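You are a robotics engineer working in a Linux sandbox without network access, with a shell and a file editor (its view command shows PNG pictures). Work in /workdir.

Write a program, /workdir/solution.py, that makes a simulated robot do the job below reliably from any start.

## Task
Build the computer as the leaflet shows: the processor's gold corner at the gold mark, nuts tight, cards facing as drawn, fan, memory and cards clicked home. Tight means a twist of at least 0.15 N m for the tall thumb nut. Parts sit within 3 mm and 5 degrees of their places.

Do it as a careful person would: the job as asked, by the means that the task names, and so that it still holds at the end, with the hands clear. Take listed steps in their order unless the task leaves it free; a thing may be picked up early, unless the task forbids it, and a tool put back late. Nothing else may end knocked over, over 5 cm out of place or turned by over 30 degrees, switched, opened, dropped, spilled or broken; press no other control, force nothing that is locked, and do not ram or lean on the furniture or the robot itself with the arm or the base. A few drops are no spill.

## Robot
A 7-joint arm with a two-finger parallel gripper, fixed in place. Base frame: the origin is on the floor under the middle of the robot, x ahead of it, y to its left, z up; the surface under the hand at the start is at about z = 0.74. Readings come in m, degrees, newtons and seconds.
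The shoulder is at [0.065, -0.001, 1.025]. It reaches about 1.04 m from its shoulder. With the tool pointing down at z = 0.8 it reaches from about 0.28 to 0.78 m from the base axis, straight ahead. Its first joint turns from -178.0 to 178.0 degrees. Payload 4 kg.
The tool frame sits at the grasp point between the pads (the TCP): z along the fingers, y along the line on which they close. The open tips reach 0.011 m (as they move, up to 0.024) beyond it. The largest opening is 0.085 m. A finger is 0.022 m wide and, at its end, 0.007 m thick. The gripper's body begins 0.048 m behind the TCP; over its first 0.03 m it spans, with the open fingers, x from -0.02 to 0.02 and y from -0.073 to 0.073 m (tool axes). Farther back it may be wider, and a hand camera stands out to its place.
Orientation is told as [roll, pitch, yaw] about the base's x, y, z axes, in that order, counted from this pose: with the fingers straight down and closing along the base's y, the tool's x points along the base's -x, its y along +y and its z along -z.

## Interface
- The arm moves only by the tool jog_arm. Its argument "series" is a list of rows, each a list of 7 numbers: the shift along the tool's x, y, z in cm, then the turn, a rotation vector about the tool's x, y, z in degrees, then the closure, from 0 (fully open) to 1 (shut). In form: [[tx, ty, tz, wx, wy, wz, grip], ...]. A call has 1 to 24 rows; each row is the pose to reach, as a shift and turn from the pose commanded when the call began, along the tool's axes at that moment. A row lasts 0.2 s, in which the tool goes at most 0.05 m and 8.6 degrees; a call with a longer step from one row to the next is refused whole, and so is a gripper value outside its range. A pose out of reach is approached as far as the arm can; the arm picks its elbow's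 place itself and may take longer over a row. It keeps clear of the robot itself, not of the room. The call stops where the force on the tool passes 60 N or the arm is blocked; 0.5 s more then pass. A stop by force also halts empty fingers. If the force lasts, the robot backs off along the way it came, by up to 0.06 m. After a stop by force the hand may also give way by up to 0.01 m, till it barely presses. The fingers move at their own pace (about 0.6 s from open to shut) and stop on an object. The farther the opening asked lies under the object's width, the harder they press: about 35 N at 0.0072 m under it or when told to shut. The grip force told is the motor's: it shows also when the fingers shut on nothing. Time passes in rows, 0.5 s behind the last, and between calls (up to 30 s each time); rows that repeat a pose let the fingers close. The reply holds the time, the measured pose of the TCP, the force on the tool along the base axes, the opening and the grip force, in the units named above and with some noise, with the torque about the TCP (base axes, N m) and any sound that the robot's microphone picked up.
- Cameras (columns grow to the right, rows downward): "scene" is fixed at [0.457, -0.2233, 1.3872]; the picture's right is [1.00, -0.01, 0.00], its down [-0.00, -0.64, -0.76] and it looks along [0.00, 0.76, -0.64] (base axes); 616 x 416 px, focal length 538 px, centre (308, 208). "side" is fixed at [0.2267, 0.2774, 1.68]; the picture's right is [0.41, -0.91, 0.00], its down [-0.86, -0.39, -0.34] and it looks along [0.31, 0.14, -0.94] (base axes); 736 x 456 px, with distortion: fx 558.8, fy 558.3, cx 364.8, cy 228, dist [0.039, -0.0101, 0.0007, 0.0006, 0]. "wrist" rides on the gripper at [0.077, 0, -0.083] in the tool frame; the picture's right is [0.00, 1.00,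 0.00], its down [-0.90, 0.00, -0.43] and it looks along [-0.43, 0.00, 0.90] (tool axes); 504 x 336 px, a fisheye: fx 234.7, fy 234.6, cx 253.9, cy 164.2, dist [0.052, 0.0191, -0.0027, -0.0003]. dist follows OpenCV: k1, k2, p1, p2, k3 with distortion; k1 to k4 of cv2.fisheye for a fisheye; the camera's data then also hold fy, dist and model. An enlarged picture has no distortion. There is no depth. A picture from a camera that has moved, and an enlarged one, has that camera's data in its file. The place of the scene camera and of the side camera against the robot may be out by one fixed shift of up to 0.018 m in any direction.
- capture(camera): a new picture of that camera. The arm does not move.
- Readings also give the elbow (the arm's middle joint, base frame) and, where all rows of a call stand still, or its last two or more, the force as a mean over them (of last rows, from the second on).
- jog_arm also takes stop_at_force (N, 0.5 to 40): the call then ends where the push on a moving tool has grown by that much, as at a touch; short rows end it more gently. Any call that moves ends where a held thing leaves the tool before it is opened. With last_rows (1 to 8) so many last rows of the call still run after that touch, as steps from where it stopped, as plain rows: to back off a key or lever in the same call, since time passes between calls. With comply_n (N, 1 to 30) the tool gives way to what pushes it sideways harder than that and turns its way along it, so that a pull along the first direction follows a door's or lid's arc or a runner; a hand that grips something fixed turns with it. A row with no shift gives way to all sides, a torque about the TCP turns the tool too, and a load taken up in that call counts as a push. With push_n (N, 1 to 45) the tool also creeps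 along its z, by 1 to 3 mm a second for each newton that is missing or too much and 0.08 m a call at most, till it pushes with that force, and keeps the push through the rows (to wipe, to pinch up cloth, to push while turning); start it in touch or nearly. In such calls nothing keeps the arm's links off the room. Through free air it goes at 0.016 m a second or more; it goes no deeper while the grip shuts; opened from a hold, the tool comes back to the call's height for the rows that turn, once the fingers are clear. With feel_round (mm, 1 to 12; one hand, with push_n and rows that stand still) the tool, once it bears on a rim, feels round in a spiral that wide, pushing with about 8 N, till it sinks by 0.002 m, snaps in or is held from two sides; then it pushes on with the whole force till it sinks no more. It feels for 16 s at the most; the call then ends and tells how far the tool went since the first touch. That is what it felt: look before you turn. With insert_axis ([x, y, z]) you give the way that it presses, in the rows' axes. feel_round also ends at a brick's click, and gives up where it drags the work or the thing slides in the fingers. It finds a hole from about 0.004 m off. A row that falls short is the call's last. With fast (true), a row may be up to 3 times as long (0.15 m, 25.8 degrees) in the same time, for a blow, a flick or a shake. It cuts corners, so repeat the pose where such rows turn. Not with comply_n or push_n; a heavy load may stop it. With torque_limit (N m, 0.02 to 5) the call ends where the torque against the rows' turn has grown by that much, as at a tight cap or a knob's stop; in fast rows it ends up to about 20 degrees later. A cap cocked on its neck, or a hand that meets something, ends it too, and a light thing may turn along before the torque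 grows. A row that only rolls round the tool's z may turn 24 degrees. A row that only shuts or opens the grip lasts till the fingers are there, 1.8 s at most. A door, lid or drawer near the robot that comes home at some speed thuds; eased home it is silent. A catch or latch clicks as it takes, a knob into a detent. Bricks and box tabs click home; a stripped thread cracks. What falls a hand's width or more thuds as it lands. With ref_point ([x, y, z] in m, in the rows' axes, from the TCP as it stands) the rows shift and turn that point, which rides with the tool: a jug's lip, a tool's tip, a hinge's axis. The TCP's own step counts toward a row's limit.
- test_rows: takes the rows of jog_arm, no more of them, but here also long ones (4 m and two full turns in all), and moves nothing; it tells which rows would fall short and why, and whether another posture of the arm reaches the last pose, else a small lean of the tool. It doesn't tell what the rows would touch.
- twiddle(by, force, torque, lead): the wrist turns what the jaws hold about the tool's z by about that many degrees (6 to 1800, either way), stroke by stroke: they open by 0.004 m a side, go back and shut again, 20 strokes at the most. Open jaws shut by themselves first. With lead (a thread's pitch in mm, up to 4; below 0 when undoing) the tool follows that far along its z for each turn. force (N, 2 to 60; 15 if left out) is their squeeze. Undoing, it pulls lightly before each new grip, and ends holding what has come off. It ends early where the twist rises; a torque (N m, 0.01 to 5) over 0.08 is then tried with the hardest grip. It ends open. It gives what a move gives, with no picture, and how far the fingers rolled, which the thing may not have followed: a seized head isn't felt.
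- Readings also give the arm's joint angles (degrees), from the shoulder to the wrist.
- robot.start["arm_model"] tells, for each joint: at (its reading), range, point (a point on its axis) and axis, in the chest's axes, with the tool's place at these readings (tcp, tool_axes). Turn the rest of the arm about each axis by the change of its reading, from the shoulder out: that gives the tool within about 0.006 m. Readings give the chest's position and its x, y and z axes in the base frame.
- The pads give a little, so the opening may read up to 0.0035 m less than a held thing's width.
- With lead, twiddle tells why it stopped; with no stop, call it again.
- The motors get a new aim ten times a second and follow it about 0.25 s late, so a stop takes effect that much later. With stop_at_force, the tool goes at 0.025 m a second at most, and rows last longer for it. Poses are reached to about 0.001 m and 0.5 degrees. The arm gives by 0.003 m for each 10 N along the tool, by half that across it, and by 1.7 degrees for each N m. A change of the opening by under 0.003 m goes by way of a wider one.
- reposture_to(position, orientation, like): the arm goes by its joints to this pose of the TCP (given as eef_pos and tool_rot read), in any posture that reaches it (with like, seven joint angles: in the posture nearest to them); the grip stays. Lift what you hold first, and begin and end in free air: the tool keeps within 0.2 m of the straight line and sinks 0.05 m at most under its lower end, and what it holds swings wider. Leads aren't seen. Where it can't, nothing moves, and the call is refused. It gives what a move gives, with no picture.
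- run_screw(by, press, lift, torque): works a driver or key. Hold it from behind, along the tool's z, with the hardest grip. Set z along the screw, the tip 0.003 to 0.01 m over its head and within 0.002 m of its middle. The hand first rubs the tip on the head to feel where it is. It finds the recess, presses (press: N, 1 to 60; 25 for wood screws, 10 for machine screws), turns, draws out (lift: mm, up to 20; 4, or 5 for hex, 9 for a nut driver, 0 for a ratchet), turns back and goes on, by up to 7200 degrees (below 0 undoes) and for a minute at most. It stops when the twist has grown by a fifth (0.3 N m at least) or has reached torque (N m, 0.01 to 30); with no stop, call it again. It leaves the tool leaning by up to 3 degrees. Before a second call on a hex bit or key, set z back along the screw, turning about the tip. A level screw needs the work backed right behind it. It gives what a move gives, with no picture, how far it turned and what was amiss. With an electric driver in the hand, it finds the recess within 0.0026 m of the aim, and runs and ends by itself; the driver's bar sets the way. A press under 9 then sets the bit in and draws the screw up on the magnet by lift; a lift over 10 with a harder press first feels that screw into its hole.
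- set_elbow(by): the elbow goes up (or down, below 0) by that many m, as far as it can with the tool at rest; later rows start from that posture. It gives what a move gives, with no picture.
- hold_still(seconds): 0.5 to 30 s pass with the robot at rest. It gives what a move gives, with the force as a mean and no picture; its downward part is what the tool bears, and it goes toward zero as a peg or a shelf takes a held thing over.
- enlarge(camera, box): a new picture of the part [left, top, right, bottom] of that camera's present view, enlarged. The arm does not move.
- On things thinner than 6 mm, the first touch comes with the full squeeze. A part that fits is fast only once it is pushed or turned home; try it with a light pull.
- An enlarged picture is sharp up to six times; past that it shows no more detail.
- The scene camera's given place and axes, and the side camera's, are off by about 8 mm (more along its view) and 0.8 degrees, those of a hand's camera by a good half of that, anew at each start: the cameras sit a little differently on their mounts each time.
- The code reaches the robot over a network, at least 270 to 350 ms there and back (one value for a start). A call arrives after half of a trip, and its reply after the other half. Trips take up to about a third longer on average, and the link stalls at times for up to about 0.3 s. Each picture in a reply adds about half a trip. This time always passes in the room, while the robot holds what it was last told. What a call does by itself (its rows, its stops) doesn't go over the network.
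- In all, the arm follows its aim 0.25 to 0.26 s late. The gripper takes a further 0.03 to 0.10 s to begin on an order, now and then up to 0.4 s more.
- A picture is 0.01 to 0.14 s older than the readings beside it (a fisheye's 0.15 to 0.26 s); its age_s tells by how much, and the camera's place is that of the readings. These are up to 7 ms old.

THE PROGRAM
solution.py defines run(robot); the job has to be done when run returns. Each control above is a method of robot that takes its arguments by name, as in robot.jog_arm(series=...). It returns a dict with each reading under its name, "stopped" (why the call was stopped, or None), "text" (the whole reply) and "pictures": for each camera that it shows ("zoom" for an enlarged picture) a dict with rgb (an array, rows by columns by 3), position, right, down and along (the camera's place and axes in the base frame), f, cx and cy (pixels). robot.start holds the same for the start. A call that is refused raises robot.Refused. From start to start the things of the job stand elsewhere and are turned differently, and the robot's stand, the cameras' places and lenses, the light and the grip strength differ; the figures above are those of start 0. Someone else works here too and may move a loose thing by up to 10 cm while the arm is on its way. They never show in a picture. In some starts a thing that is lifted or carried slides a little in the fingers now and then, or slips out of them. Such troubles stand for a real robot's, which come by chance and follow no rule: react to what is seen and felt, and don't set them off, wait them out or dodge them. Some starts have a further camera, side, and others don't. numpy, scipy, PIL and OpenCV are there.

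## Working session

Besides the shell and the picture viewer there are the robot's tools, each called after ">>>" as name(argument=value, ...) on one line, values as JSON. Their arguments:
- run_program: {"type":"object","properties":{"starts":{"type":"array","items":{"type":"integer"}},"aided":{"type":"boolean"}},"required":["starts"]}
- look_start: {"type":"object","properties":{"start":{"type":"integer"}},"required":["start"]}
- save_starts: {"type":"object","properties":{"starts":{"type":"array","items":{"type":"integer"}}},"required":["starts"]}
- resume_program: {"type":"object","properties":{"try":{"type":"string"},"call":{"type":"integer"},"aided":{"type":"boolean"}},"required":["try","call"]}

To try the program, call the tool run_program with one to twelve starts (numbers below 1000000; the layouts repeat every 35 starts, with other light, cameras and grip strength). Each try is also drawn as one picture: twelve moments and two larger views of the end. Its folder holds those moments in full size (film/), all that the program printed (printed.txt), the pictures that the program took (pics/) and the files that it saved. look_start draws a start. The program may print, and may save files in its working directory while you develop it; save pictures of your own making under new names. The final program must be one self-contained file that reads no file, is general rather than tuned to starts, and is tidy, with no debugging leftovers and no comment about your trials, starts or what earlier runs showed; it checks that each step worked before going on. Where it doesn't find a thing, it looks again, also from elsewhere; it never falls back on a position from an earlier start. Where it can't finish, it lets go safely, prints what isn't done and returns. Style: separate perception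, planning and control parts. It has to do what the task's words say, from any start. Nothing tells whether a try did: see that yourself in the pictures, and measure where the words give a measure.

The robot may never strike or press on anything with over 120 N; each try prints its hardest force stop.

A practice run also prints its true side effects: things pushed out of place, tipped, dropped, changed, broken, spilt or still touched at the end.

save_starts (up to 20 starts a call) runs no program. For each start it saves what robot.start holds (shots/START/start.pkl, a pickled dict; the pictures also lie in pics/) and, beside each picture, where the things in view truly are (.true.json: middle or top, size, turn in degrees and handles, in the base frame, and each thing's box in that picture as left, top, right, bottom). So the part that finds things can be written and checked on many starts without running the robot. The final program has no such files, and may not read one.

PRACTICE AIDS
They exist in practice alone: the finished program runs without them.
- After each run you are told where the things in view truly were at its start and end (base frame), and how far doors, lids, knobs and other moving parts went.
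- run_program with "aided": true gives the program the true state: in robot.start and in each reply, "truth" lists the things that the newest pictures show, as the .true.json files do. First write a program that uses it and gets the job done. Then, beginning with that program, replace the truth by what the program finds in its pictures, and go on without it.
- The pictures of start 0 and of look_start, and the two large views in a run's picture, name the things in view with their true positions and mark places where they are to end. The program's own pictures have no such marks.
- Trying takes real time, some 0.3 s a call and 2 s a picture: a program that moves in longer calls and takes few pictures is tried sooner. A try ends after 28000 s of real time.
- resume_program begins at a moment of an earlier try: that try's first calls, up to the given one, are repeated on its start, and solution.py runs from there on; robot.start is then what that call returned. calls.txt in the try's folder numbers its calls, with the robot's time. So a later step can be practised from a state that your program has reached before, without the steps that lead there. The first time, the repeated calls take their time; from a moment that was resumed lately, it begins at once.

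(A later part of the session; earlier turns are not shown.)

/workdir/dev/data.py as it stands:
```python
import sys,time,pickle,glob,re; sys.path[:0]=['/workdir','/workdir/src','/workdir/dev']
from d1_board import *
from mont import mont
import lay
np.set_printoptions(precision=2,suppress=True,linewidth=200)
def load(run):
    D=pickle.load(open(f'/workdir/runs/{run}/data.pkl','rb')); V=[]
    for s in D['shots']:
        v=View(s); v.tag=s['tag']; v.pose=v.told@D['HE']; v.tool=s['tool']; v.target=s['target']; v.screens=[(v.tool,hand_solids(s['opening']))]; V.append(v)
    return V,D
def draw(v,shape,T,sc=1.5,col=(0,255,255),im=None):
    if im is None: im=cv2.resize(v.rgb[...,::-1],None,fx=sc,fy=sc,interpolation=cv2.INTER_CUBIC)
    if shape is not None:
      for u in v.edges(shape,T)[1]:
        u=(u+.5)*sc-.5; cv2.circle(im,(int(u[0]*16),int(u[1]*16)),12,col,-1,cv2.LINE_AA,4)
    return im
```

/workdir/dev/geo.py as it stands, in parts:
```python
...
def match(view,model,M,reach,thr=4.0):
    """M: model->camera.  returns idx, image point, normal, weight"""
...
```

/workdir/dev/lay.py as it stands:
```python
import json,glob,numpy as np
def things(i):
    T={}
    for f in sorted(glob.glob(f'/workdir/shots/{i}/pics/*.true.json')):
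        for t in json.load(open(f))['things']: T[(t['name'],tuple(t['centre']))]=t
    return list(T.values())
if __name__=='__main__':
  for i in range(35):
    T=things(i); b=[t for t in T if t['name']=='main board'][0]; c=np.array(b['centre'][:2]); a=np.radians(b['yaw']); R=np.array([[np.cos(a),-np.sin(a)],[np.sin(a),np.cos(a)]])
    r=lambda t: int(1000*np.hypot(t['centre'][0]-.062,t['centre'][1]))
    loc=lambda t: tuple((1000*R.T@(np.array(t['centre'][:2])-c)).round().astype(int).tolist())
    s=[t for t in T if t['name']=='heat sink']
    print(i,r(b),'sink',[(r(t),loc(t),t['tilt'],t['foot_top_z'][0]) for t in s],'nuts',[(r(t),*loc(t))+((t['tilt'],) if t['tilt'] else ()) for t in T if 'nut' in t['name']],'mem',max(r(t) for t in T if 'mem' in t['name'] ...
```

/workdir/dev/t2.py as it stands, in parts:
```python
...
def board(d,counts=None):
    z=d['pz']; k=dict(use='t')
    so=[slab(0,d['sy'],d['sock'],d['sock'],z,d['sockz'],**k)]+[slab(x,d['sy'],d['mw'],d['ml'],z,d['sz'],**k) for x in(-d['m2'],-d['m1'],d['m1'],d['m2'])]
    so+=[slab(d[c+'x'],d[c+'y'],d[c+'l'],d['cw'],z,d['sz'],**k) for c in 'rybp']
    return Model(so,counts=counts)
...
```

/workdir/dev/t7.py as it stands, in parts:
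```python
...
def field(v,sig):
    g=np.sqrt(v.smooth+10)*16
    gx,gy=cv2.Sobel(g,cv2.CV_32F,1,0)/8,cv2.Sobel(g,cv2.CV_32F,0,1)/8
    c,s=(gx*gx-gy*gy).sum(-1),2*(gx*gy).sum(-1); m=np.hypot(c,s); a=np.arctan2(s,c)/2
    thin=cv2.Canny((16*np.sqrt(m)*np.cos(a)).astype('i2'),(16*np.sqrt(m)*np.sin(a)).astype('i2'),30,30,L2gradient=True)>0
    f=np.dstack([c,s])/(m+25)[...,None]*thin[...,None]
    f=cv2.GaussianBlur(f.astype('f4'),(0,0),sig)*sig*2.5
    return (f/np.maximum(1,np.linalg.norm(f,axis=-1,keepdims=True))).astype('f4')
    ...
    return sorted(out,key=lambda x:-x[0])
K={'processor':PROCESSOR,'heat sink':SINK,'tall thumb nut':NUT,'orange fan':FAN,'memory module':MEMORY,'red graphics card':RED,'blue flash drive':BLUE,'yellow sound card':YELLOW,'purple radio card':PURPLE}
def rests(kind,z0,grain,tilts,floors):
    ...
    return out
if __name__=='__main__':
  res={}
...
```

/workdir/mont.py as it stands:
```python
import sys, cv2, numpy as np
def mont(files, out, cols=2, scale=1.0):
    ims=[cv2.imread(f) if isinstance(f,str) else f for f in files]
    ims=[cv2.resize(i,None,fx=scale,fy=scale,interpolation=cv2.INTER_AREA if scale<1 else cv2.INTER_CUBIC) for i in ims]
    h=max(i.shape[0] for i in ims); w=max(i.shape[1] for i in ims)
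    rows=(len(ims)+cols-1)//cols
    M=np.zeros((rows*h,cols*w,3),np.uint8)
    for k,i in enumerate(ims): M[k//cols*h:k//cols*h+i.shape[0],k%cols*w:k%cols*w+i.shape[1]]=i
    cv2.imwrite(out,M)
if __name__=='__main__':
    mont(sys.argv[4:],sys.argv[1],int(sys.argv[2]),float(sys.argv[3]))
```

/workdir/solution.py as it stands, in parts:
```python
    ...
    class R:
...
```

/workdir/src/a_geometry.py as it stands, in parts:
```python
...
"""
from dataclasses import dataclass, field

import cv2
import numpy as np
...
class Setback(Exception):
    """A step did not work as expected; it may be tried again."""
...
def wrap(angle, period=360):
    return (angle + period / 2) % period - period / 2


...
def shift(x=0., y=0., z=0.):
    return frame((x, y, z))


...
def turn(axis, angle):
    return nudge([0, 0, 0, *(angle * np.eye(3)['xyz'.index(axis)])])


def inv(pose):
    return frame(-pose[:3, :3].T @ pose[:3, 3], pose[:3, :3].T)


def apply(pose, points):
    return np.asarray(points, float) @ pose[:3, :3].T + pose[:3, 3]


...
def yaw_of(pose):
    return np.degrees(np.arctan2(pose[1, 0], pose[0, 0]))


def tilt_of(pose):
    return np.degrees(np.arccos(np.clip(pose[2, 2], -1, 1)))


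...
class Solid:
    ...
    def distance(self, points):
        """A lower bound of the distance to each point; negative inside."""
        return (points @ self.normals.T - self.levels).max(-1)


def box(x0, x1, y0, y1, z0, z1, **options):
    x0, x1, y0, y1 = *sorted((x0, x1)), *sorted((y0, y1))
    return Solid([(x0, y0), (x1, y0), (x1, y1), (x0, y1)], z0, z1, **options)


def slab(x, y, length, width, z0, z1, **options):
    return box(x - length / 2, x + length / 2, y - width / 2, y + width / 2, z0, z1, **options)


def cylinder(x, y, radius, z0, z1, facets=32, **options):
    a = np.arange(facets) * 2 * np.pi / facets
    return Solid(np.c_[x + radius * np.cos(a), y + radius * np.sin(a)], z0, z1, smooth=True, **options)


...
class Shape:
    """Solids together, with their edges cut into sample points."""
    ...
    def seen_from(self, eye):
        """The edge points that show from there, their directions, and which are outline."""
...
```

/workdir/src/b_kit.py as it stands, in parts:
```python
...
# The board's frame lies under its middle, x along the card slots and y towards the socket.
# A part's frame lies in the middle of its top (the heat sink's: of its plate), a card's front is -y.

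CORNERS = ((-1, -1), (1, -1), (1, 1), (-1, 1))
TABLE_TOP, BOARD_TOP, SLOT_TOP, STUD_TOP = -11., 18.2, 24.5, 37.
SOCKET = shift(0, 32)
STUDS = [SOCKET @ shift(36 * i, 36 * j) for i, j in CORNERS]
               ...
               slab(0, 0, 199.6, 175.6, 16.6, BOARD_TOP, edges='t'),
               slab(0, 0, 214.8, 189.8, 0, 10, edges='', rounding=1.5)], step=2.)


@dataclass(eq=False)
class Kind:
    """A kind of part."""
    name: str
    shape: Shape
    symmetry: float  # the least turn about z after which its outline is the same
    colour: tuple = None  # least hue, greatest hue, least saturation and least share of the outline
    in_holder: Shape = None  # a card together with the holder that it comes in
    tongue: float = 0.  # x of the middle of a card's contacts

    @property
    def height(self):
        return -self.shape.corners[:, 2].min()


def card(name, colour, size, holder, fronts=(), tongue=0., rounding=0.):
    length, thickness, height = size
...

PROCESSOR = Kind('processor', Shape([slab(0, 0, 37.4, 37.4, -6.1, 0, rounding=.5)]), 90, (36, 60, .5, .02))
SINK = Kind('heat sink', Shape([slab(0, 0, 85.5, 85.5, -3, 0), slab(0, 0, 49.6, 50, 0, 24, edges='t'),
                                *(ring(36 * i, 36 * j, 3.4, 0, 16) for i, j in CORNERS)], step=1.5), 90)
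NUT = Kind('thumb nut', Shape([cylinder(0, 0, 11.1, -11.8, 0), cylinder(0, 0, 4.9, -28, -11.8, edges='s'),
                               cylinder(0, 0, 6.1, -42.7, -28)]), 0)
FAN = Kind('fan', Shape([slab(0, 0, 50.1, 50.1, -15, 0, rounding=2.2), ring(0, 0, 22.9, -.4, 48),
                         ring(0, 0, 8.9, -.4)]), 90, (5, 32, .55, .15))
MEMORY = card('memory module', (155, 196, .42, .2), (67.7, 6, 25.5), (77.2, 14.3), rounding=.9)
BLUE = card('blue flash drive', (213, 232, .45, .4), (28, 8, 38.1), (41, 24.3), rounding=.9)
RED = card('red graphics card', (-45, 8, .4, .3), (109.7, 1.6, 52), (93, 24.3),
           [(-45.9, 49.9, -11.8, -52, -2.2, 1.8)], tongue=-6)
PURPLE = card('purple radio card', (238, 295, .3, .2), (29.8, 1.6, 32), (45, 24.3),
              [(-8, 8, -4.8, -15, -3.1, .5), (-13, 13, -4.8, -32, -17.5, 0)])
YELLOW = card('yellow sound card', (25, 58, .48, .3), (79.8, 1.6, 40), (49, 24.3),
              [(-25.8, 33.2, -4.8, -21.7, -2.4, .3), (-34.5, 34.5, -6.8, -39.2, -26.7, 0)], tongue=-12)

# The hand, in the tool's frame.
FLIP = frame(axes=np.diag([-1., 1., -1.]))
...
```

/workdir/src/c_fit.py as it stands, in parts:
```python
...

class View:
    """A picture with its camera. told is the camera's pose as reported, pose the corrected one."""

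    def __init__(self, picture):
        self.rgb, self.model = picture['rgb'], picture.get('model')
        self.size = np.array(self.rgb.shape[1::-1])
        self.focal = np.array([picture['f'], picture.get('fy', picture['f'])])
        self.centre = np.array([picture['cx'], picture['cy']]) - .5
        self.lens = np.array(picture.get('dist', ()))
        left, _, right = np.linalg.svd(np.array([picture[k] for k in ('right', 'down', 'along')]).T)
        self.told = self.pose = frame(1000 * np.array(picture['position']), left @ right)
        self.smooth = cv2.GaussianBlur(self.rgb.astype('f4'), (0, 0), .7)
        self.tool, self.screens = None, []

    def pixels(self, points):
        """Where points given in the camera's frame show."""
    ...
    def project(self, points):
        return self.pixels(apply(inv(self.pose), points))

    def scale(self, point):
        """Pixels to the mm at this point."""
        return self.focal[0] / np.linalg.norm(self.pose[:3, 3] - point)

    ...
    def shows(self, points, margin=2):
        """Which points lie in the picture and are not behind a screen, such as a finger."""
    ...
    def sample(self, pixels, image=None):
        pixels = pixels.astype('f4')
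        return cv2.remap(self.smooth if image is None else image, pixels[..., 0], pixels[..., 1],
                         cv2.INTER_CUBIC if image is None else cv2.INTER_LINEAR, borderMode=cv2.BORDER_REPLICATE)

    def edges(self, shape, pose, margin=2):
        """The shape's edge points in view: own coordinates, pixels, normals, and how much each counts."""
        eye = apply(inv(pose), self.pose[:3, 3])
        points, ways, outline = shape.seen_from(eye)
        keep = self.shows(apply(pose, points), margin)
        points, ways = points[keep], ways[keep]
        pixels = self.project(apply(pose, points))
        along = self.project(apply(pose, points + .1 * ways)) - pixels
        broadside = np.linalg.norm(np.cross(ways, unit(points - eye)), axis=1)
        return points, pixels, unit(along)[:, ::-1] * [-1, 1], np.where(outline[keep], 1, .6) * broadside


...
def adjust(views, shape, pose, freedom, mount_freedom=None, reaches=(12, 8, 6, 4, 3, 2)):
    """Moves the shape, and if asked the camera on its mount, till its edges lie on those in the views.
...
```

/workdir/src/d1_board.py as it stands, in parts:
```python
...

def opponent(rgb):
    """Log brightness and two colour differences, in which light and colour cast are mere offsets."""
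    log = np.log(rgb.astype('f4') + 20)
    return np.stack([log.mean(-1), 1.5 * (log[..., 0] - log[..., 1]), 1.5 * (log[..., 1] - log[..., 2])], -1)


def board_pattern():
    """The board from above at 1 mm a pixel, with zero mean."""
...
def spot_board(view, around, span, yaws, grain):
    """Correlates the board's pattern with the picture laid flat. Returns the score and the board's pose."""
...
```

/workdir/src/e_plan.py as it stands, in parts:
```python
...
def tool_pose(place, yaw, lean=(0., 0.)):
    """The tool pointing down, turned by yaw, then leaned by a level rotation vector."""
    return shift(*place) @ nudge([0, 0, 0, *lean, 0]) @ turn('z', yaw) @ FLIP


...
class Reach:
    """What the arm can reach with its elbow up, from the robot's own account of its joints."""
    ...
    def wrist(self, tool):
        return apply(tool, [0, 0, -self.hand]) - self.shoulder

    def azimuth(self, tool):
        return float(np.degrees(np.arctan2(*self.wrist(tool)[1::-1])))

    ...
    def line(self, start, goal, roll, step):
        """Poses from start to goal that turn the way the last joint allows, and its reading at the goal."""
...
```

```bash
cd /workdir/dev; cat > t12.py <<'E'
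from data import *
ims=[]
prm=[float(a) for a in sys.argv[1:]]
for n in (1,4,7,12,18,23,27,30,33):
    st=pickle.load(open(f'/workdir/shots/{n}/start.pkl','rb')); v=View(st['pictures']['scene']); b=[t for t in lay.things(n) if t['name']=='main board'][0]
    B=shift(*(1000*np.array(b['centre'][:2])),751)@turn('z',b['yaw'])
    T,C,s=adjust([v],BOARD,spot_board(v,B[:3,3],40,[b['yaw']],2)[1],(5,5,5,1,1,1),reaches=(4,3,2)); v.pose=B@inv(T)@v.pose
    x0,x1,y0,ln,H=prm
    P=apply(B,[(x0,y0,-11),(x1,y0,-11),(x1,y0+H*np.sin(np.radians(ln)),-11+H*np.cos(np.radians(ln))),(x0,y0+H*np.sin(np.radians(ln)),-11+H*np.cos(np.radians(ln)))])
    im=v.rgb[...,::-1].copy(); cv2.polylines(im,[v.project(P).astype('i4')],True,(0,0,255),1); ims.append(im)
mont(ims,'/workdir/v/a.png',3,.82)
E
python t12.py -170 250 165 20 297
```

```text
(no output)
```

View /workdir/v/a.png

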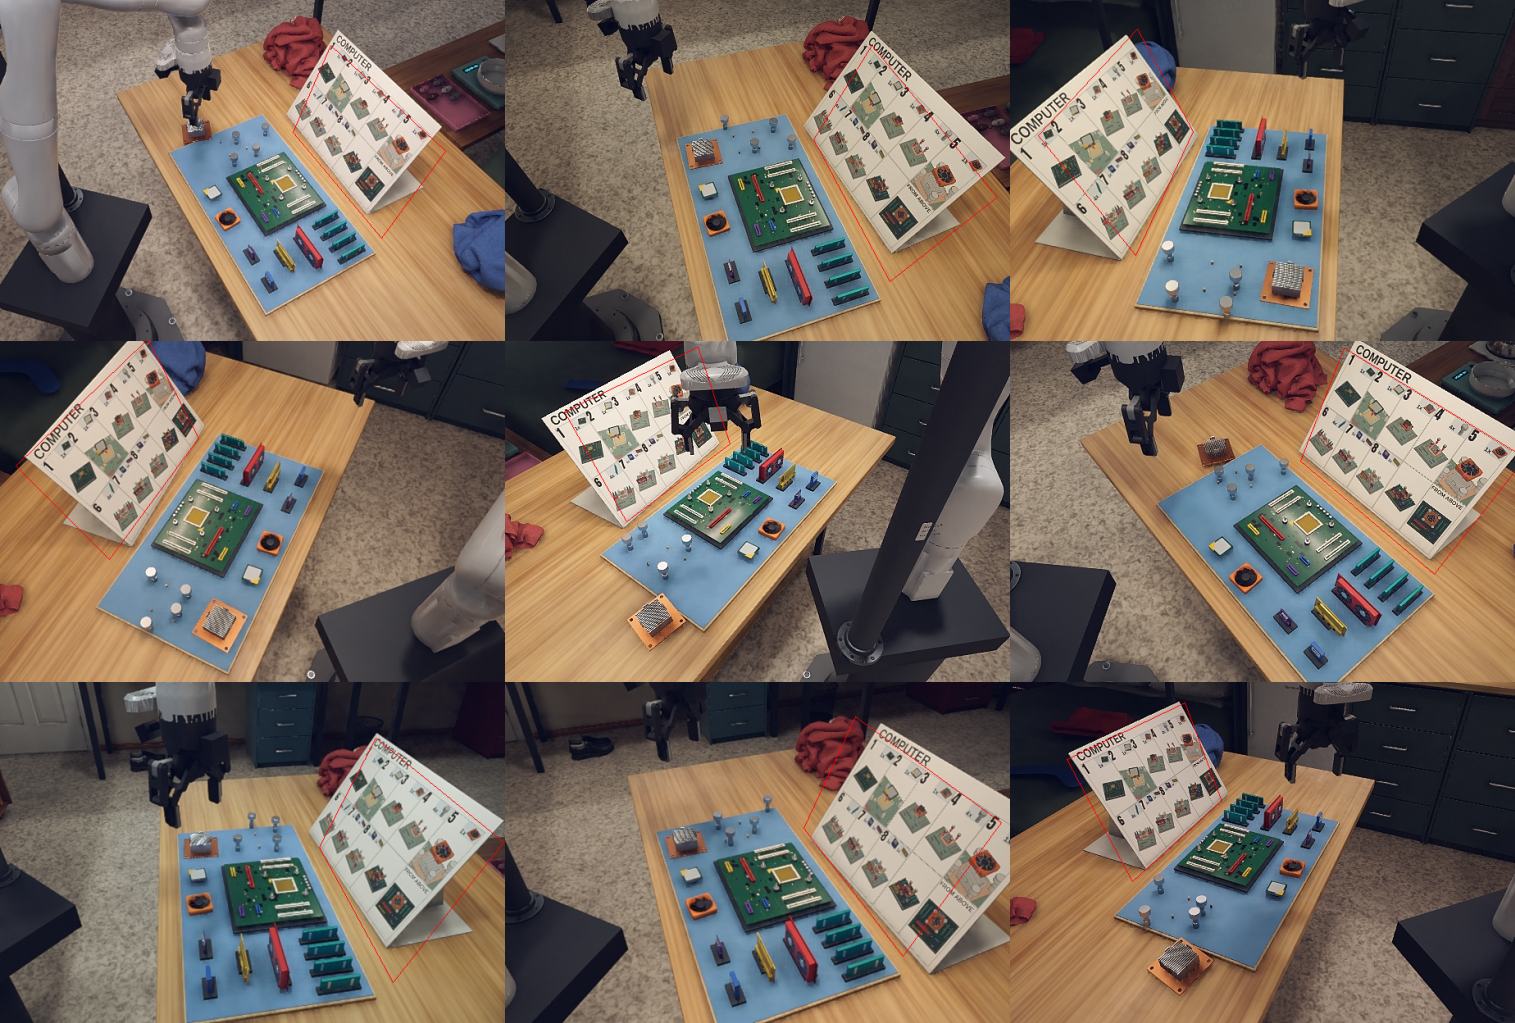

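```bash
cd /workdir/dev; cat > t13.py <<'E'
from data import *
from e_plan import *
o=[]
for n in range(35):
    st=pickle.load(open(f'/workdir/shots/{n}/start.pkl','rb')); R=Reach(st); b=[t for t in lay.things(n) if t['name']=='main board'][0]
    B=shift(*(1000*np.array(b['centre'][:2])),751)@turn('z',b['yaw'])
    sp=lambda P:max(np.linalg.norm(R.wrist(tool_pose(apply(B,p),0))) for p in P)
    o.append((round(sp([(36*i,68,95) for i in(-1,1)])),round(sp([(90*i,32,70) for i in(-1,1)])),round(sp([(0,32,90)])),n,round(wrap(b['yaw']+90-R.azimuth(tool_pose(B[:3,3],0))))))
print(R.upper,R.fore,R.hand,st['arm_model']['range']); print(sorted(o)[::-1])
E
python t13.py; grep -h -i "twiddle" -A0 ../runs/012_start0/calls.txt | head -3; tail -n 8 ../runs/012_start0/printed.txt | cut -c1-700
```

```text
420.77624695317576 314.34377677949976 309.5001453957655 [[-175.0, 175.0], [-126.0, 126.0], [-175.0, 175.0], [2.0, 145.0], [-175.0, 175.0], [-117.0, 117.0], [-175.0, 175.0]]
[(721, 689, 682, 27, -3), (717, 686, 677, 33, -4), (715, 687, 674, 7, -7), (709, 676, 671, 0, 2), (685, 660, 642, 23, 11), (679, 653, 638, 5, -8), (676, 647, 636, 6, 6), (676, 647, 635, 15, 6), (676, 647, 635, 8, 6), (673, 641, 633, 4, -4), (670, 637, 632, 2, 1), (669, 642, 628, 24, 8), (666, 636, 626, 21, 5), (660, 630, 619, 34, 6), (648, 614, 610, 14, 1), (647, 614, 608, 13, -2), (638, 614, 595, 11, 12), (627, 599, 587, 9, 7), (627, 599, 587, 1, 7), (627, 599, 586, 32, 7), (625, 598, 584, 30, -8), (624, 594, 585, 22, -4), (624, 593, 585, 20, -4), (624, 593, 584, 31, -4), (624, 593, 584, 28, -4), (624, 593, 584, 16, -4), (621, 588, 583, 12, 1), (619, 588, 580, 3, -4), (618, 585, 581, 17, 1), (614, 583, 575, 19, -4), (606, 576, 567, 10, 4), (605, 572, 567, 26, 1), (584, 559, 542, 18, -10), (580, 552, 539, 29, 7),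 (561, 529, 523, 25, 1)]
51 146.7 s twiddle
--
53 216.6 s twiddle
[-0.1   0.01 -0.81 -0.01  0.26  0.26]
nut on t85 [-36.1  -2.1  91.9] [  0.1  -1.8 -90.3] F [-0.4 -2.1  0.5] T [-0.05  0.02 -0.04] op 21.8 35.4 stopped in row 15: the force on the tool changed by as much as was asked; the commanded pose now lies on the row's line, as far along as the tool got
[-0.46 -1.03  2.41  0.1   0.01 -0.26]
twiddle t147 [-36.1  -2.3  90. ] [ 0.7  2.3 89.8] F [ 0.1 -0.  -0.1] T [-0.01  0.02  0.  ] op 32.4 0.1 fingers rolled: 900.0 strokes: 6
59.384872913360596
twiddle t217 [-35.7  -1.9  88.3] [  1.6   1.7 100.4] F [ 0.1 -0.1 -0.2] T [-0.02 -0.04  0.  ] op 32.4 0.0 fingers rolled: 890.0 strokes: 6
52.23263907432556
dict_keys(['stopped', 'text', 'time_s', 'eef_pos', 'tool_rot', 'force', 'mean force', 'ft_torque', 'opening', 'gripper_force', 'joint angles', 'elbow', 'chest position', 'chest axes', 'fingers rolled', 'strokes', 'pictures'])
```

```bash
cd /workdir; python - <<'E'
p='src/b_kit.py'; s=open(p).read()
s=s.replace('''               slab(0, 0, 214.8, 189.8, 0, 10, edges='', rounding=1.5)], step=2.)
''','''               slab(0, 0, 214.8, 189.8, 0, 10, edges='', rounding=1.5)], step=2.)
MAT = box(-280, 268, -190, 115, TABLE_TOP, 0, edges='t')
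FITTINGS = Shape([MAT, *(cylinder(*stud[:2, 3], 3, BOARD_TOP, STUD_TOP, 8, edges='t') for stud in STUDS)])
BEHIND_MAT = shift(0, 150, TABLE_TOP) @ turn('x', -17)  # room is left there for the leaflet, which leans back
LEAFLET = Shape([box(-250, 300, 0, 150, 0, 340, edges='ts')], step=5.)
''')
s=s.replace('''# The hand, in''','''
@dataclass(eq=False)
class Part:
    """A part where it was last seen. merit tells how well it matched."""
    kind: Kind
    pose: np.ndarray
    shape: Shape
    merit: float = 1.
    seated: bool = False

    @property
    def middle(self):
        return apply(self.pose, self.kind.shape.middle)


# The hand, in''')
open(p,'w').write(s)

p='src/c_fit.py'; s=open(p).read()
s=s.replace("self.tool, self.screens = None, []","self.tool, self.screens, self.fields = None, [], {}")
s=s.replace('''    def edges(self, shape''','''    def field(self, blur):
        """The picture's edges, spread by the blur, as vectors at twice the angle of their normals."""
        if blur not in self.fields:
            root = 16 * np.sqrt(self.smooth.clip(0) + 10)
            dx, dy = (cv2.Sobel(root, cv2.CV_32F, *order) / 8 for order in ((1, 0), (0, 1)))
            doubled = ((dx + 1j * dy) ** 2).sum(-1)
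            slope = 16 * np.sqrt(doubled)
            crest = cv2.Canny(slope.real.astype('i2'), slope.imag.astype('i2'), 30, 30, L2gradient=True) > 0
            doubled *= crest / (abs(doubled) + 25)
            spread = 2.5 * blur * cv2.GaussianBlur(np.dstack([doubled.real, doubled.imag]), (0, 0), blur)
            self.fields[blur] = spread / np.maximum(1, np.linalg.norm(spread, axis=-1, keepdims=True))
        return self.fields[blur]

    @cached_property
    def hsv(self):
        return cv2.split(cv2.cvtColor(self.smooth / 255, cv2.COLOR_RGB2HSV))

    @cached_property
    def standing_out(self):
        """Which pixels differ from the surface around them."""
        surface = cv2.resize(cv2.medianBlur(self.rgb[::3, ::3].copy(), 31), self.rgb.shape[1::-1])
        return np.linalg.norm(opponent(self.smooth) - opponent(surface), axis=-1) > .25

    def painted(self, least_hue, greatest_hue, least_saturation, *_):
        """Which pixels have this colour."""
        hue, saturation, value = self.hsv
        return ((hue - least_hue) % 360 <= greatest_hue - least_hue) & (saturation > least_saturation) & (value > .12)

    def share(self, mask, corners):
        """How much of the outline around these points the mask fills."""
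        inside = np.zeros(mask.shape, 'u1')
        cv2.fillConvexPoly(inside, cv2.convexHull(self.project(corners).round().astype('i4')), 1)
        return (mask & (inside > 0)).sum() / max(inside.sum(), 1)

    def edges(self, shape''')
opp='''def opponent(rgb):
    """Log brightness and two colour differences, in which light and colour cast are mere offsets."""
    log = np.log(rgb.astype('f4') + 20)
    return np.stack([log.mean(-1), 1.5 * (log[..., 0] - log[..., 1]), 1.5 * (log[..., 1] - log[..., 2])], -1)


'''
s=s.replace("class View:",opp+"class View:")
open(p,'w').write(s)
p='src/d1_board.py'; s=open(p).read(); assert opp in s; open(p,'w').write(s.replace(opp,''))
p='src/a_geometry.py'; s=open(p).read(); open(p,'w').write(s.replace("from dataclasses import dataclass, field\n","from dataclasses import dataclass\nfrom functools import cached_property\n"))
E
cat > src/d2_parts.py <<'E'
from d1_board import *
#>>

SURE, POSSIBLE = .55, .35  # merits of a match


def blobs(view, kind, level):
    """Places where a patch of about the part's size and colour shows, each with its strength."""
    mask = (view.standing_out & (view.painted(*kind.colour) if kind.colour else True)).astype('f4')
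    size = .3 * kind.shape.radius * view.scale(view.place(view.centre, level))
    peak = cv2.GaussianBlur(mask, (0, 0), size) - cv2.GaussianBlur(mask, (0, 0), 2 * size)
    tops = peak == cv2.dilate(peak, np.ones((int(3 * size) | 1,) * 2))
    height = level + .6 * np.ptp(kind.shape.corners[:, 2])
    return [(peak[row, column], view.place(np.array([column, row]), height))
            for row, column in np.argwhere(tops & (peak > .2 * (kind.colour[3] if kind.colour else .4)))]


def resting_poses(kind, floors, grain, fallen):
    """The ways in which the part may stand, or have fallen, over the base's origin, each with its shape."""
    shape = kind.shape if fallen else kind.in_holder or kind.shape
    falls = {NUT: (180, 81), SINK: (180,), PROCESSOR: (180,), FAN: (180, 90)}.get(kind, (90, -90))
    for angle in falls if fallen else (0,):
        tilt, span = turn('x', angle) @ shift(*-kind.shape.middle), 360 if angle % 180 else kind.symmetry
        count = max(1, int(np.radians(span) * shape.radius / (1.3 * grain)))
        for floor in floors:
            lift = floor - apply(tilt, shape.corners)[:, 2].min()
            yield from ((shape, shift(z=lift) @ turn('z', span * k / count) @ tilt) for k in range(count))


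def match_score(views, shape, pose, grain, shifts=np.zeros((1, 2))):
    """How well the shape's edges lie along those in the views, from -1 to 1, at each level shift."""
    total, count = 0, 0
    for view in views:
        points, ways, outline = shape.seen_from(apply(inv(pose), view.pose[:3, 3]))
        some = np.s_[::max(1, len(points) // 100)]
        points, ways = apply(pose, points[some]), ways[some] @ pose[:3, :3].T
        pixels, *others = view.project(np.stack([points, points + [1, 0, 0], points + [0, 1, 0], points + ways]))
        per_x, per_y, along = others - pixels
        weight = np.where(outline[some], 1, .6) * np.linalg.norm(along, axis=1)
        angle = 2 * np.arctan2(along[:, 1], along[:, 0])
        found = cv2.remap(view.field(max(1, round(.55 * grain * view.scale(pose[:3, 3])))),
                          (pixels[:, None] + shifts @ np.stack([per_x, per_y], 1)).astype('f4'), None, cv2.INTER_LINEAR)
        total -= (weight * np.cos(angle)) @ found[..., 0] + (weight * np.sin(angle)) @ found[..., 1]
        count += weight.sum()
    return total / count


def refine(views, kind, shape, pose, free_tilt=False):
    """The part, fitted to the views from about this pose."""
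    tilt = 4 if free_tilt or kind is SINK or tilt_of(pose) > 10 else 0
    reaches = (10, 6, 4, 3, 2) if views[0].scale(pose[:3, 3]) > 2 else (5, 3, 2)
    pose, _, support = adjust(views, shape, pose, (3, 3, 3, tilt, tilt, 4 if kind.symmetry else 0), reaches=reaches)
    merit = match_score(views, shape, pose, 2)[0] * min(1, support / .6)
    if kind.colour:
        paint = np.mean([view.share(view.painted(*kind.colour), apply(pose, kind.shape.corners)) for view in views])
        merit *= min(1, paint / kind.colour[3])
    return Part(kind, pose, shape, float(merit))


def recognise(views, kind, around, floors, span, grain, fallen=False):
    """The best match for a part of this kind within the span around a place."""
    steps = np.arange(-span, span + .1, grain)
    shifts, matches = np.stack(np.meshgrid(steps, steps), -1).reshape(-1, 2), []
    for shape, rest in resting_poses(kind, floors, grain, fallen):
        pose = shift(*around[:2]) @ rest
        scores = match_score(views, shape, pose, grain, shifts)
        matches.append((scores.max(), shape, shift(*shifts[scores.argmax()]) @ pose))
    matches.sort(key=lambda match: -match[0])
    return max((refine(views, kind, shape, pose) for score, shape, pose in matches[:3] if score >= matches[0][0] - .04),
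               key=lambda part: part.merit)


def floors_at(board, kind, place):
    """The heights on which a part may rest at this place."""
    local = apply(inv(board), place) * [1, 1, 0]
    off_mat, heights = MAT.distance(local + [0, 0, TABLE_TOP / 2] + [[20 * i, 20 * j, 0] for i, j in CORNERS]), []
    if off_mat.min() < 0:
        heights += [0, 10] if kind is PROCESSOR else [0]
    if off_mat.max() > 0:
        heights += [TABLE_TOP + 4 * (kind is SINK)]
    if abs(local[0]) < 115 and abs(local[1]) < 100:
        heights += [BOARD_TOP, SLOT_TOP]
    return board[2, 3] + np.array(heights)


def find_parts(views, kind, board, wanted, known, fallen=False, on_board=False):
    """What looks like a part of this kind in the views, best first, apart from the known parts."""
    found, tried = [], []
    reach = .7 * kind.shape.radius * np.array([(1, 0, 0), (0, 1, 0), (-1, 0, 0), (0, -1, 0)])
    for _, place in sorted((blob for view in views for blob in blobs(view, kind, board[2, 3])), key=lambda b: -b[0]):
        x, y, _ = apply(inv(board), place)
        sure = [*known, *(part for part in found if part.merit > SURE)]
        showing = [view for view in views if view.shows(place + reach).all()]
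        if len(sure) - len(known) == wanted:
            break
        if (not showing or abs(x) > 480 or not -215 < y < 200 or abs(x) < 110 and abs(y) < 97 and not on_board
                or any(np.linalg.norm(place - other) < 10 for other in tried)
                or any(solid.distance(apply(inv(part.pose), place)) < 6 for part in sure for solid in part.shape.solids)):
            continue
        tried.append(place)
        span = 27 if kind is PROCESSOR else 9 + .4 * kind.shape.radius
        part = recognise(showing, kind, place, floors_at(board, kind, place), span, 3, fallen)
        twins = [other for other in found if np.linalg.norm(other.middle - part.middle) < 16]
        if (all(part.merit > other.merit for other in twins) and part.merit > POSSIBLE
                and all(np.linalg.norm(other.middle - part.middle) > 16 for other in known)):
            found = [other for other in found if other not in twins] + [part]
    return sorted(found, key=lambda part: -part.merit)


def gold_corner(views, pose, near, far):
    """The pose, turned by quarter turns so that the gold patch lies in its corner at -x, -y."""
    patch = [(-near, -near, 0), (-far, -near, 0), (-far, -far, 0), (-near, -far, 0)]
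    poses = [pose @ turn('z', angle) for angle in (0, 90, 180, 270)]
    gold = [np.mean([view.share(view.painted(*PROCESSOR.colour), apply(at, patch)) for view in views]) for at in poses]
    if max(gold) < .15 or max(gold) < 2 * sorted(gold)[-2]:
        raise Setback('no gold corner shows')
    return poses[int(np.argmax(gold))]


def along_fins(views, pose):
    """The heat sink's pose, with y along its fins."""
    steps = np.linspace(-15, 15, 90)
    top = apply(pose, np.stack([*np.meshgrid(steps, steps), np.full((90, 90), 24.)], -1))
    stripes = sum(np.array([abs(np.diff(view.sample(view.project(top)), axis=axis)).mean() for axis in (0, 1)])
                  for view in views)
    return pose @ turn('z', 90 * (stripes[0] > stripes[1]))


def free_spots(views, board):
    """Places on the mat where nothing shows."""
    spots, square = [], np.array([(28 * i, 28 * j, 0) for i, j in CORNERS])
    for x in range(-240, 241, 20):
        for y in range(-150, 81, 20):
            corners = apply(board, square + [x, y, 0])
            shares = [view.share(view.standing_out, corners) for view in views if view.shows(corners).all()]
            if shares and min(shares) < .002 and (abs(x) > 135 or abs(y) > 122):
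                spots.append(corners.mean(0))
    return spots
E
cat > dev/t11.py <<'E'
from data import *
from d2_parts import *
K={'memory module':MEMORY,'red graphics card':RED,'blue flash drive':BLUE,'yellow sound card':YELLOW,'purple radio card':PURPLE,'orange fan':FAN,'processor':PROCESSOR,'heat sink':SINK,'tall thumb nut':NUT}
if __name__=='__main__':
 for run in sorted(glob.glob('/workdir/runs/01[78]*'))[int(sys.argv[1])::2]:
    run=run.split('/')[-1]; V,D=load(run); n=int(run.split('start')[-1])%35; TT=lay.things(n); S=[v for v in V if v.tag=='survey']; B=D['B']; z0=B[2,3]; line=[]; known=[]; t0=time.time()
    def err(p,name): return min((apply(inv(B),p.middle)-apply(inv(B),1000*np.array(t['centre'])) for t in TT if t['name']==name),key=np.linalg.norm)
    for name,k in K.items():
        N=4 if k in(NUT,MEMORY) else 1
        F=find_parts(S,k,B,N,known); ok=[p for p in F if p.merit>SURE][:N]
        if len(ok)<N: G=find_parts(S,k,B,N-len(ok),known+ok,True); F=sorted(F+G,key=lambda p:-p.merit)
        known+=[p for p in F if p.merit>SURE][:N]
        line.append(f'{name[:3]} '+' '.join(f'{p.merit*100:.0f}'+(f'!{np.linalg.norm(err(p,name)):.0f}' if np.linalg.norm(err(p,name))>6 else '')+(f't{tilt_of(p.pose):.0f}' if tilt_of(p.pose)>12 else '')+('F' if k.symmetry==360 and abs(wrap(yaw_of(p.pose)-yaw_of(B)))>10 else '') for p in F[:N+1]))
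    print(run,f'{time.time()-t0:.0f}s',' | '.join(line),'spots',len(free_spots(S,B)),flush=True)
    C=[v for v in V if v.tag in K]; line=[]
    for a,b in zip(C[::2],C[1::2]):
        k=K[a.tag]; fl=floors_at(B,k,a.target); p=recognise([a,b],k,a.target,fl,16,2)
        if p.merit<SURE+.1 and k is NUT: p=max(p,recognise([a,b],k,a.target,fl,16,2,True),key=lambda p:p.merit)
        if k is PROCESSOR: p.pose=gold_corner([a,b],p.pose,11,17)
        if k is SINK: p.pose=along_fins([a,b],p.pose)
        e=err(p,a.tag); t=min((t for t in TT if t['name']==a.tag),key=lambda t:np.linalg.norm(1000*np.array(t['centre'])-a.target))
        line.append(f"{a.tag[:3]} {p.merit*100:.0f} {e[0]:.0f},{e[1]:.0f}"+(f" y{wrap(yaw_of(p.pose)-t['yaw']):.0f}" if k.symmetry else '')+(f" t{tilt_of(p.pose):.0f}/{t['tilt']}" if t['tilt'] else ''))
    print('    ',' | '.join(line).replace('-0','0'),'mark',round(yaw_of(inv(B)@gold_corner([v for v in V if v.tag=='cal'],B@SOCKET@shift(z=BOARD_TOP),25,31))),flush=True)
E
cd dev; export OMP_NUM_THREADS=1 OPENBLAS_NUM_THREADS=1; (python t11.py 0 > /tmp/a0 2>&1 & python t11.py 1 > /tmp/a1 2>&1; wait); cat /tmp/a0 /tmp/a1
```

```text
017_start10 4s mem 82 81 80 79 | red 87 | blu 78 | yel 79 | pur 62 | ora 68 | pro 56 | hea 75 | tal 71 70 68 64 spots 1
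     pro 96 0,-2 y0 | hea 77 0,-1 y-179 | tal 91 0,-1 | tal 92 0,-1 | tal 90 0,-1 | tal 92 -1,0 | ora 93 -1,-1 y90 | mem 92 0,0 y91 | red 93 0,0 y1 | blu 85 0,0 y-179 | yel 93 0,-1 y1 | pur 84 0,0 y1 mark 0
017_start26 9s mem 78 78 77 72 | red 85 | blu 75 | yel 76 | pur 49 40!18t83F | ora 62 35!270 | pro 56 | hea 77 | tal 69 65 64 59t79 47!140 spots 8
     pro 96 0,-1 y-1 | hea 73 1,0 y179 | tal 81 0,0 | tal 89 0,1 | tal 53 0,0 t80/81 | tal 84 0,0 | ora 93 0,-1 y89 | mem 72 0,0 y89 | red 94 0,0 y-1 | blu 85 1,0 y179 | yel 90 0,0 y-1 | pur 85 0,0 y-1 mark 0
018_start36 5s mem 85 79 78 78 | red 83 | blu 75 | yel 71 | pur 68 | ora 73 40!352 | pro 56 | hea 68 | tal 70 68 66 63 spots 25
     pro 96 0,0 y0 | hea 73 1,0 y0 t7/7 | tal 87 0,-1 | tal 85 0,-1 | tal 89 0,-1 | tal 84 0,0 | ora 92 0,0 y90 | mem 89 0,0 y90 | red 92 0,0 y0 | blu 83 0,0 y-180 | yel 86 -1,0 y0 | pur 84 0,0 y0 mark 0
018_start42 3s mem 80 77 72 69 | red 85 | blu 70 | yel 81 | pur 57 | ora 82 | pro 62 | hea 75 | tal 94!7 76 71 69 spots 9
     pro 95 -1,0 y0 | hea 75 0,0 y-180 | tal 79 0,0 | tal 87 0,0 | tal 91 0,0 | tal 91 0,0 | ora 93 0,-1 y90 | mem 88 -1,0 y90 | red 95 0,0 y0 | blu 83 0,0 y-180 | yel 90 0,0 y0 | pur 86 -1,0 y0 mark 0
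018_start58 7s mem 85 84 83 83 | red 92 | blu 77 | yel 78 | pur 70 | ora 72 47!404 | pro 58 | hea 71 | tal 75 73 73 68 38!109 spots 28
     pro 96 0,0 y0 | hea 76 0,0 y-180 t6/6 | tal 88 0,0 | tal 90 0,0 | tal 86 0,0 | tal 91 0,0 | ora 78 0,1 y90 | mem 90 0,0 y90 | red 93 0,0 y0 | blu 84 0,0 y-180 | yel 91 0,1 y0 | pur 83 0,1 y0 mark 0
018_start64 8s mem 82 82 81 76 | red 89 | blu 71 | yel 78 | pur 72 | ora 69 40!270 | pro 67 | hea 71 | tal 82!12 81 74 69t180 48!300 spots 9
     pro 96 0,-1 y0 | hea 76 0,-1 y-180 | tal 93 0,0 t180/180 | tal 89 0,0 | tal 89 0,0 | tal 91 0,0 | ora 93 0,0 y90 | mem 92 0,-1 y90 | red 93 1,0 y0 | blu 82 0,0 y-180 | yel 90 0,0 y0 | pur 83 0,-1 y0 mark 0
017_start11 8s mem 89 80 80 78 | red 87 | blu 77 | yel 73 | pur 67 | ora 70 | pro 58 | hea 74 | tal 70 67 67 66t178 46 spots 5
     pro 96 -1,0 y0 | hea 77 0,0 y-180 | tal 89 0,-1 t179/180 | tal 90 0,0 | tal 86 0,-1 | tal 88 0,0 | ora 86 0,0 y90 | mem 89 0,0 y90 | red 92 0,0 y0 | blu 83 0,0 y-180 | yel 89 0,0 y0 | pur 83 0,0 y0 mark 0
017_start3 22s mem 78 74 74 70 | red 83 | blu 76 | yel 76 | pur 43 36!19t97 | ora 76!9 | pro 55 | hea 76 | tal 73 69 60 40!489t85 38!139 spots 10
     pro 97 -1,-1 y1 | hea 75 -1,0 y-179 | tal 59 -1,0 t79/80 | tal 84 -1,0 | tal 80 -1,0 | tal 90 0,0 | ora 92 0,1 y91 | mem 91 -1,0 y91 | red 92 0,0 y1 | blu 85 -1,0 y-179 | yel 88 0,1 y1 | pur 82 -1,0 y1 mark 0
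018_start40 7s mem 81 78 76 72 | red 85 | blu 70 | yel 78 | pur 59 | ora 65 43!364 | pro 68 | hea 71 | tal 93!7 80 77 58 36!23 spots 30
     pro 96 0,0 y0 | hea 76 1,0 y-180 t7/7 | tal 90 0,0 | tal 92 0,1 | tal 91 0,0 | tal 94 0,0 | ora 93 0,0 y90 | mem 93 0,0 y90 | red 94 0,0 y0 | blu 85 0,0 y-180 | yel 90 0,0 y0 | pur 86 0,-1 y0 mark 0
018_start51 4s mem 77 77 75 75 | red 88 | blu 78 | yel 80 | pur 62 | ora 69 40!365 | pro 70 | hea 68 | tal 74 73 71 65 spots 28
     pro 95 1,0 y0 | hea 76 1,0 y0 t7/7 | tal 88 0,0 | tal 88 0,0 | tal 91 0,0 | tal 91 0,0 | ora 93 0,0 y90 | mem 91 0,0 y90 | red 93 0,1 y0 | blu 86 0,1 y-180 | yel 91 -1,0 y0 | pur 85 0,0 y0 mark 0
018_start59 6s mem 83 83 82 81 | red 89 | blu 78 | yel 77 | pur 68 | ora 78 | pro 65 | hea 74 | tal 74 74 71 69t179 46 spots 10
     pro 96 1,0 y0 | hea 76 1,0 y-180 | tal 93 1,0 t180/180 | tal 91 0,0 | tal 86 1,-1 | tal 92 1,0 | ora 82 1,0 y90 | mem 90 1,0 y90 | red 93 1,0 y0 | blu 84 0,0 y-180 | yel 88 0,0 y0 | pur 84 1,0 y0 mark 0
018_start68 6s mem 86 81 80 76 | red 90 | blu 75 | yel 76 | pur 59 | ora 65 39!368 | pro 71 | hea 71 | tal 82!13 76 75 66 spots 31
     pro 95 -1,0 y0 | hea 77 0,0 y180 t6/7 | tal 92 -1,-1 | tal 93 0,0 | tal 90 0,-1 | tal 93 -1,0 | ora 93 -1,-1 y90 | mem 94 0,0 y90 | red 94 0,0 y0 | blu 85 0,0 y-180 | yel 87 0,0 y0 | pur 88 -1,0 y0 mark 0
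```

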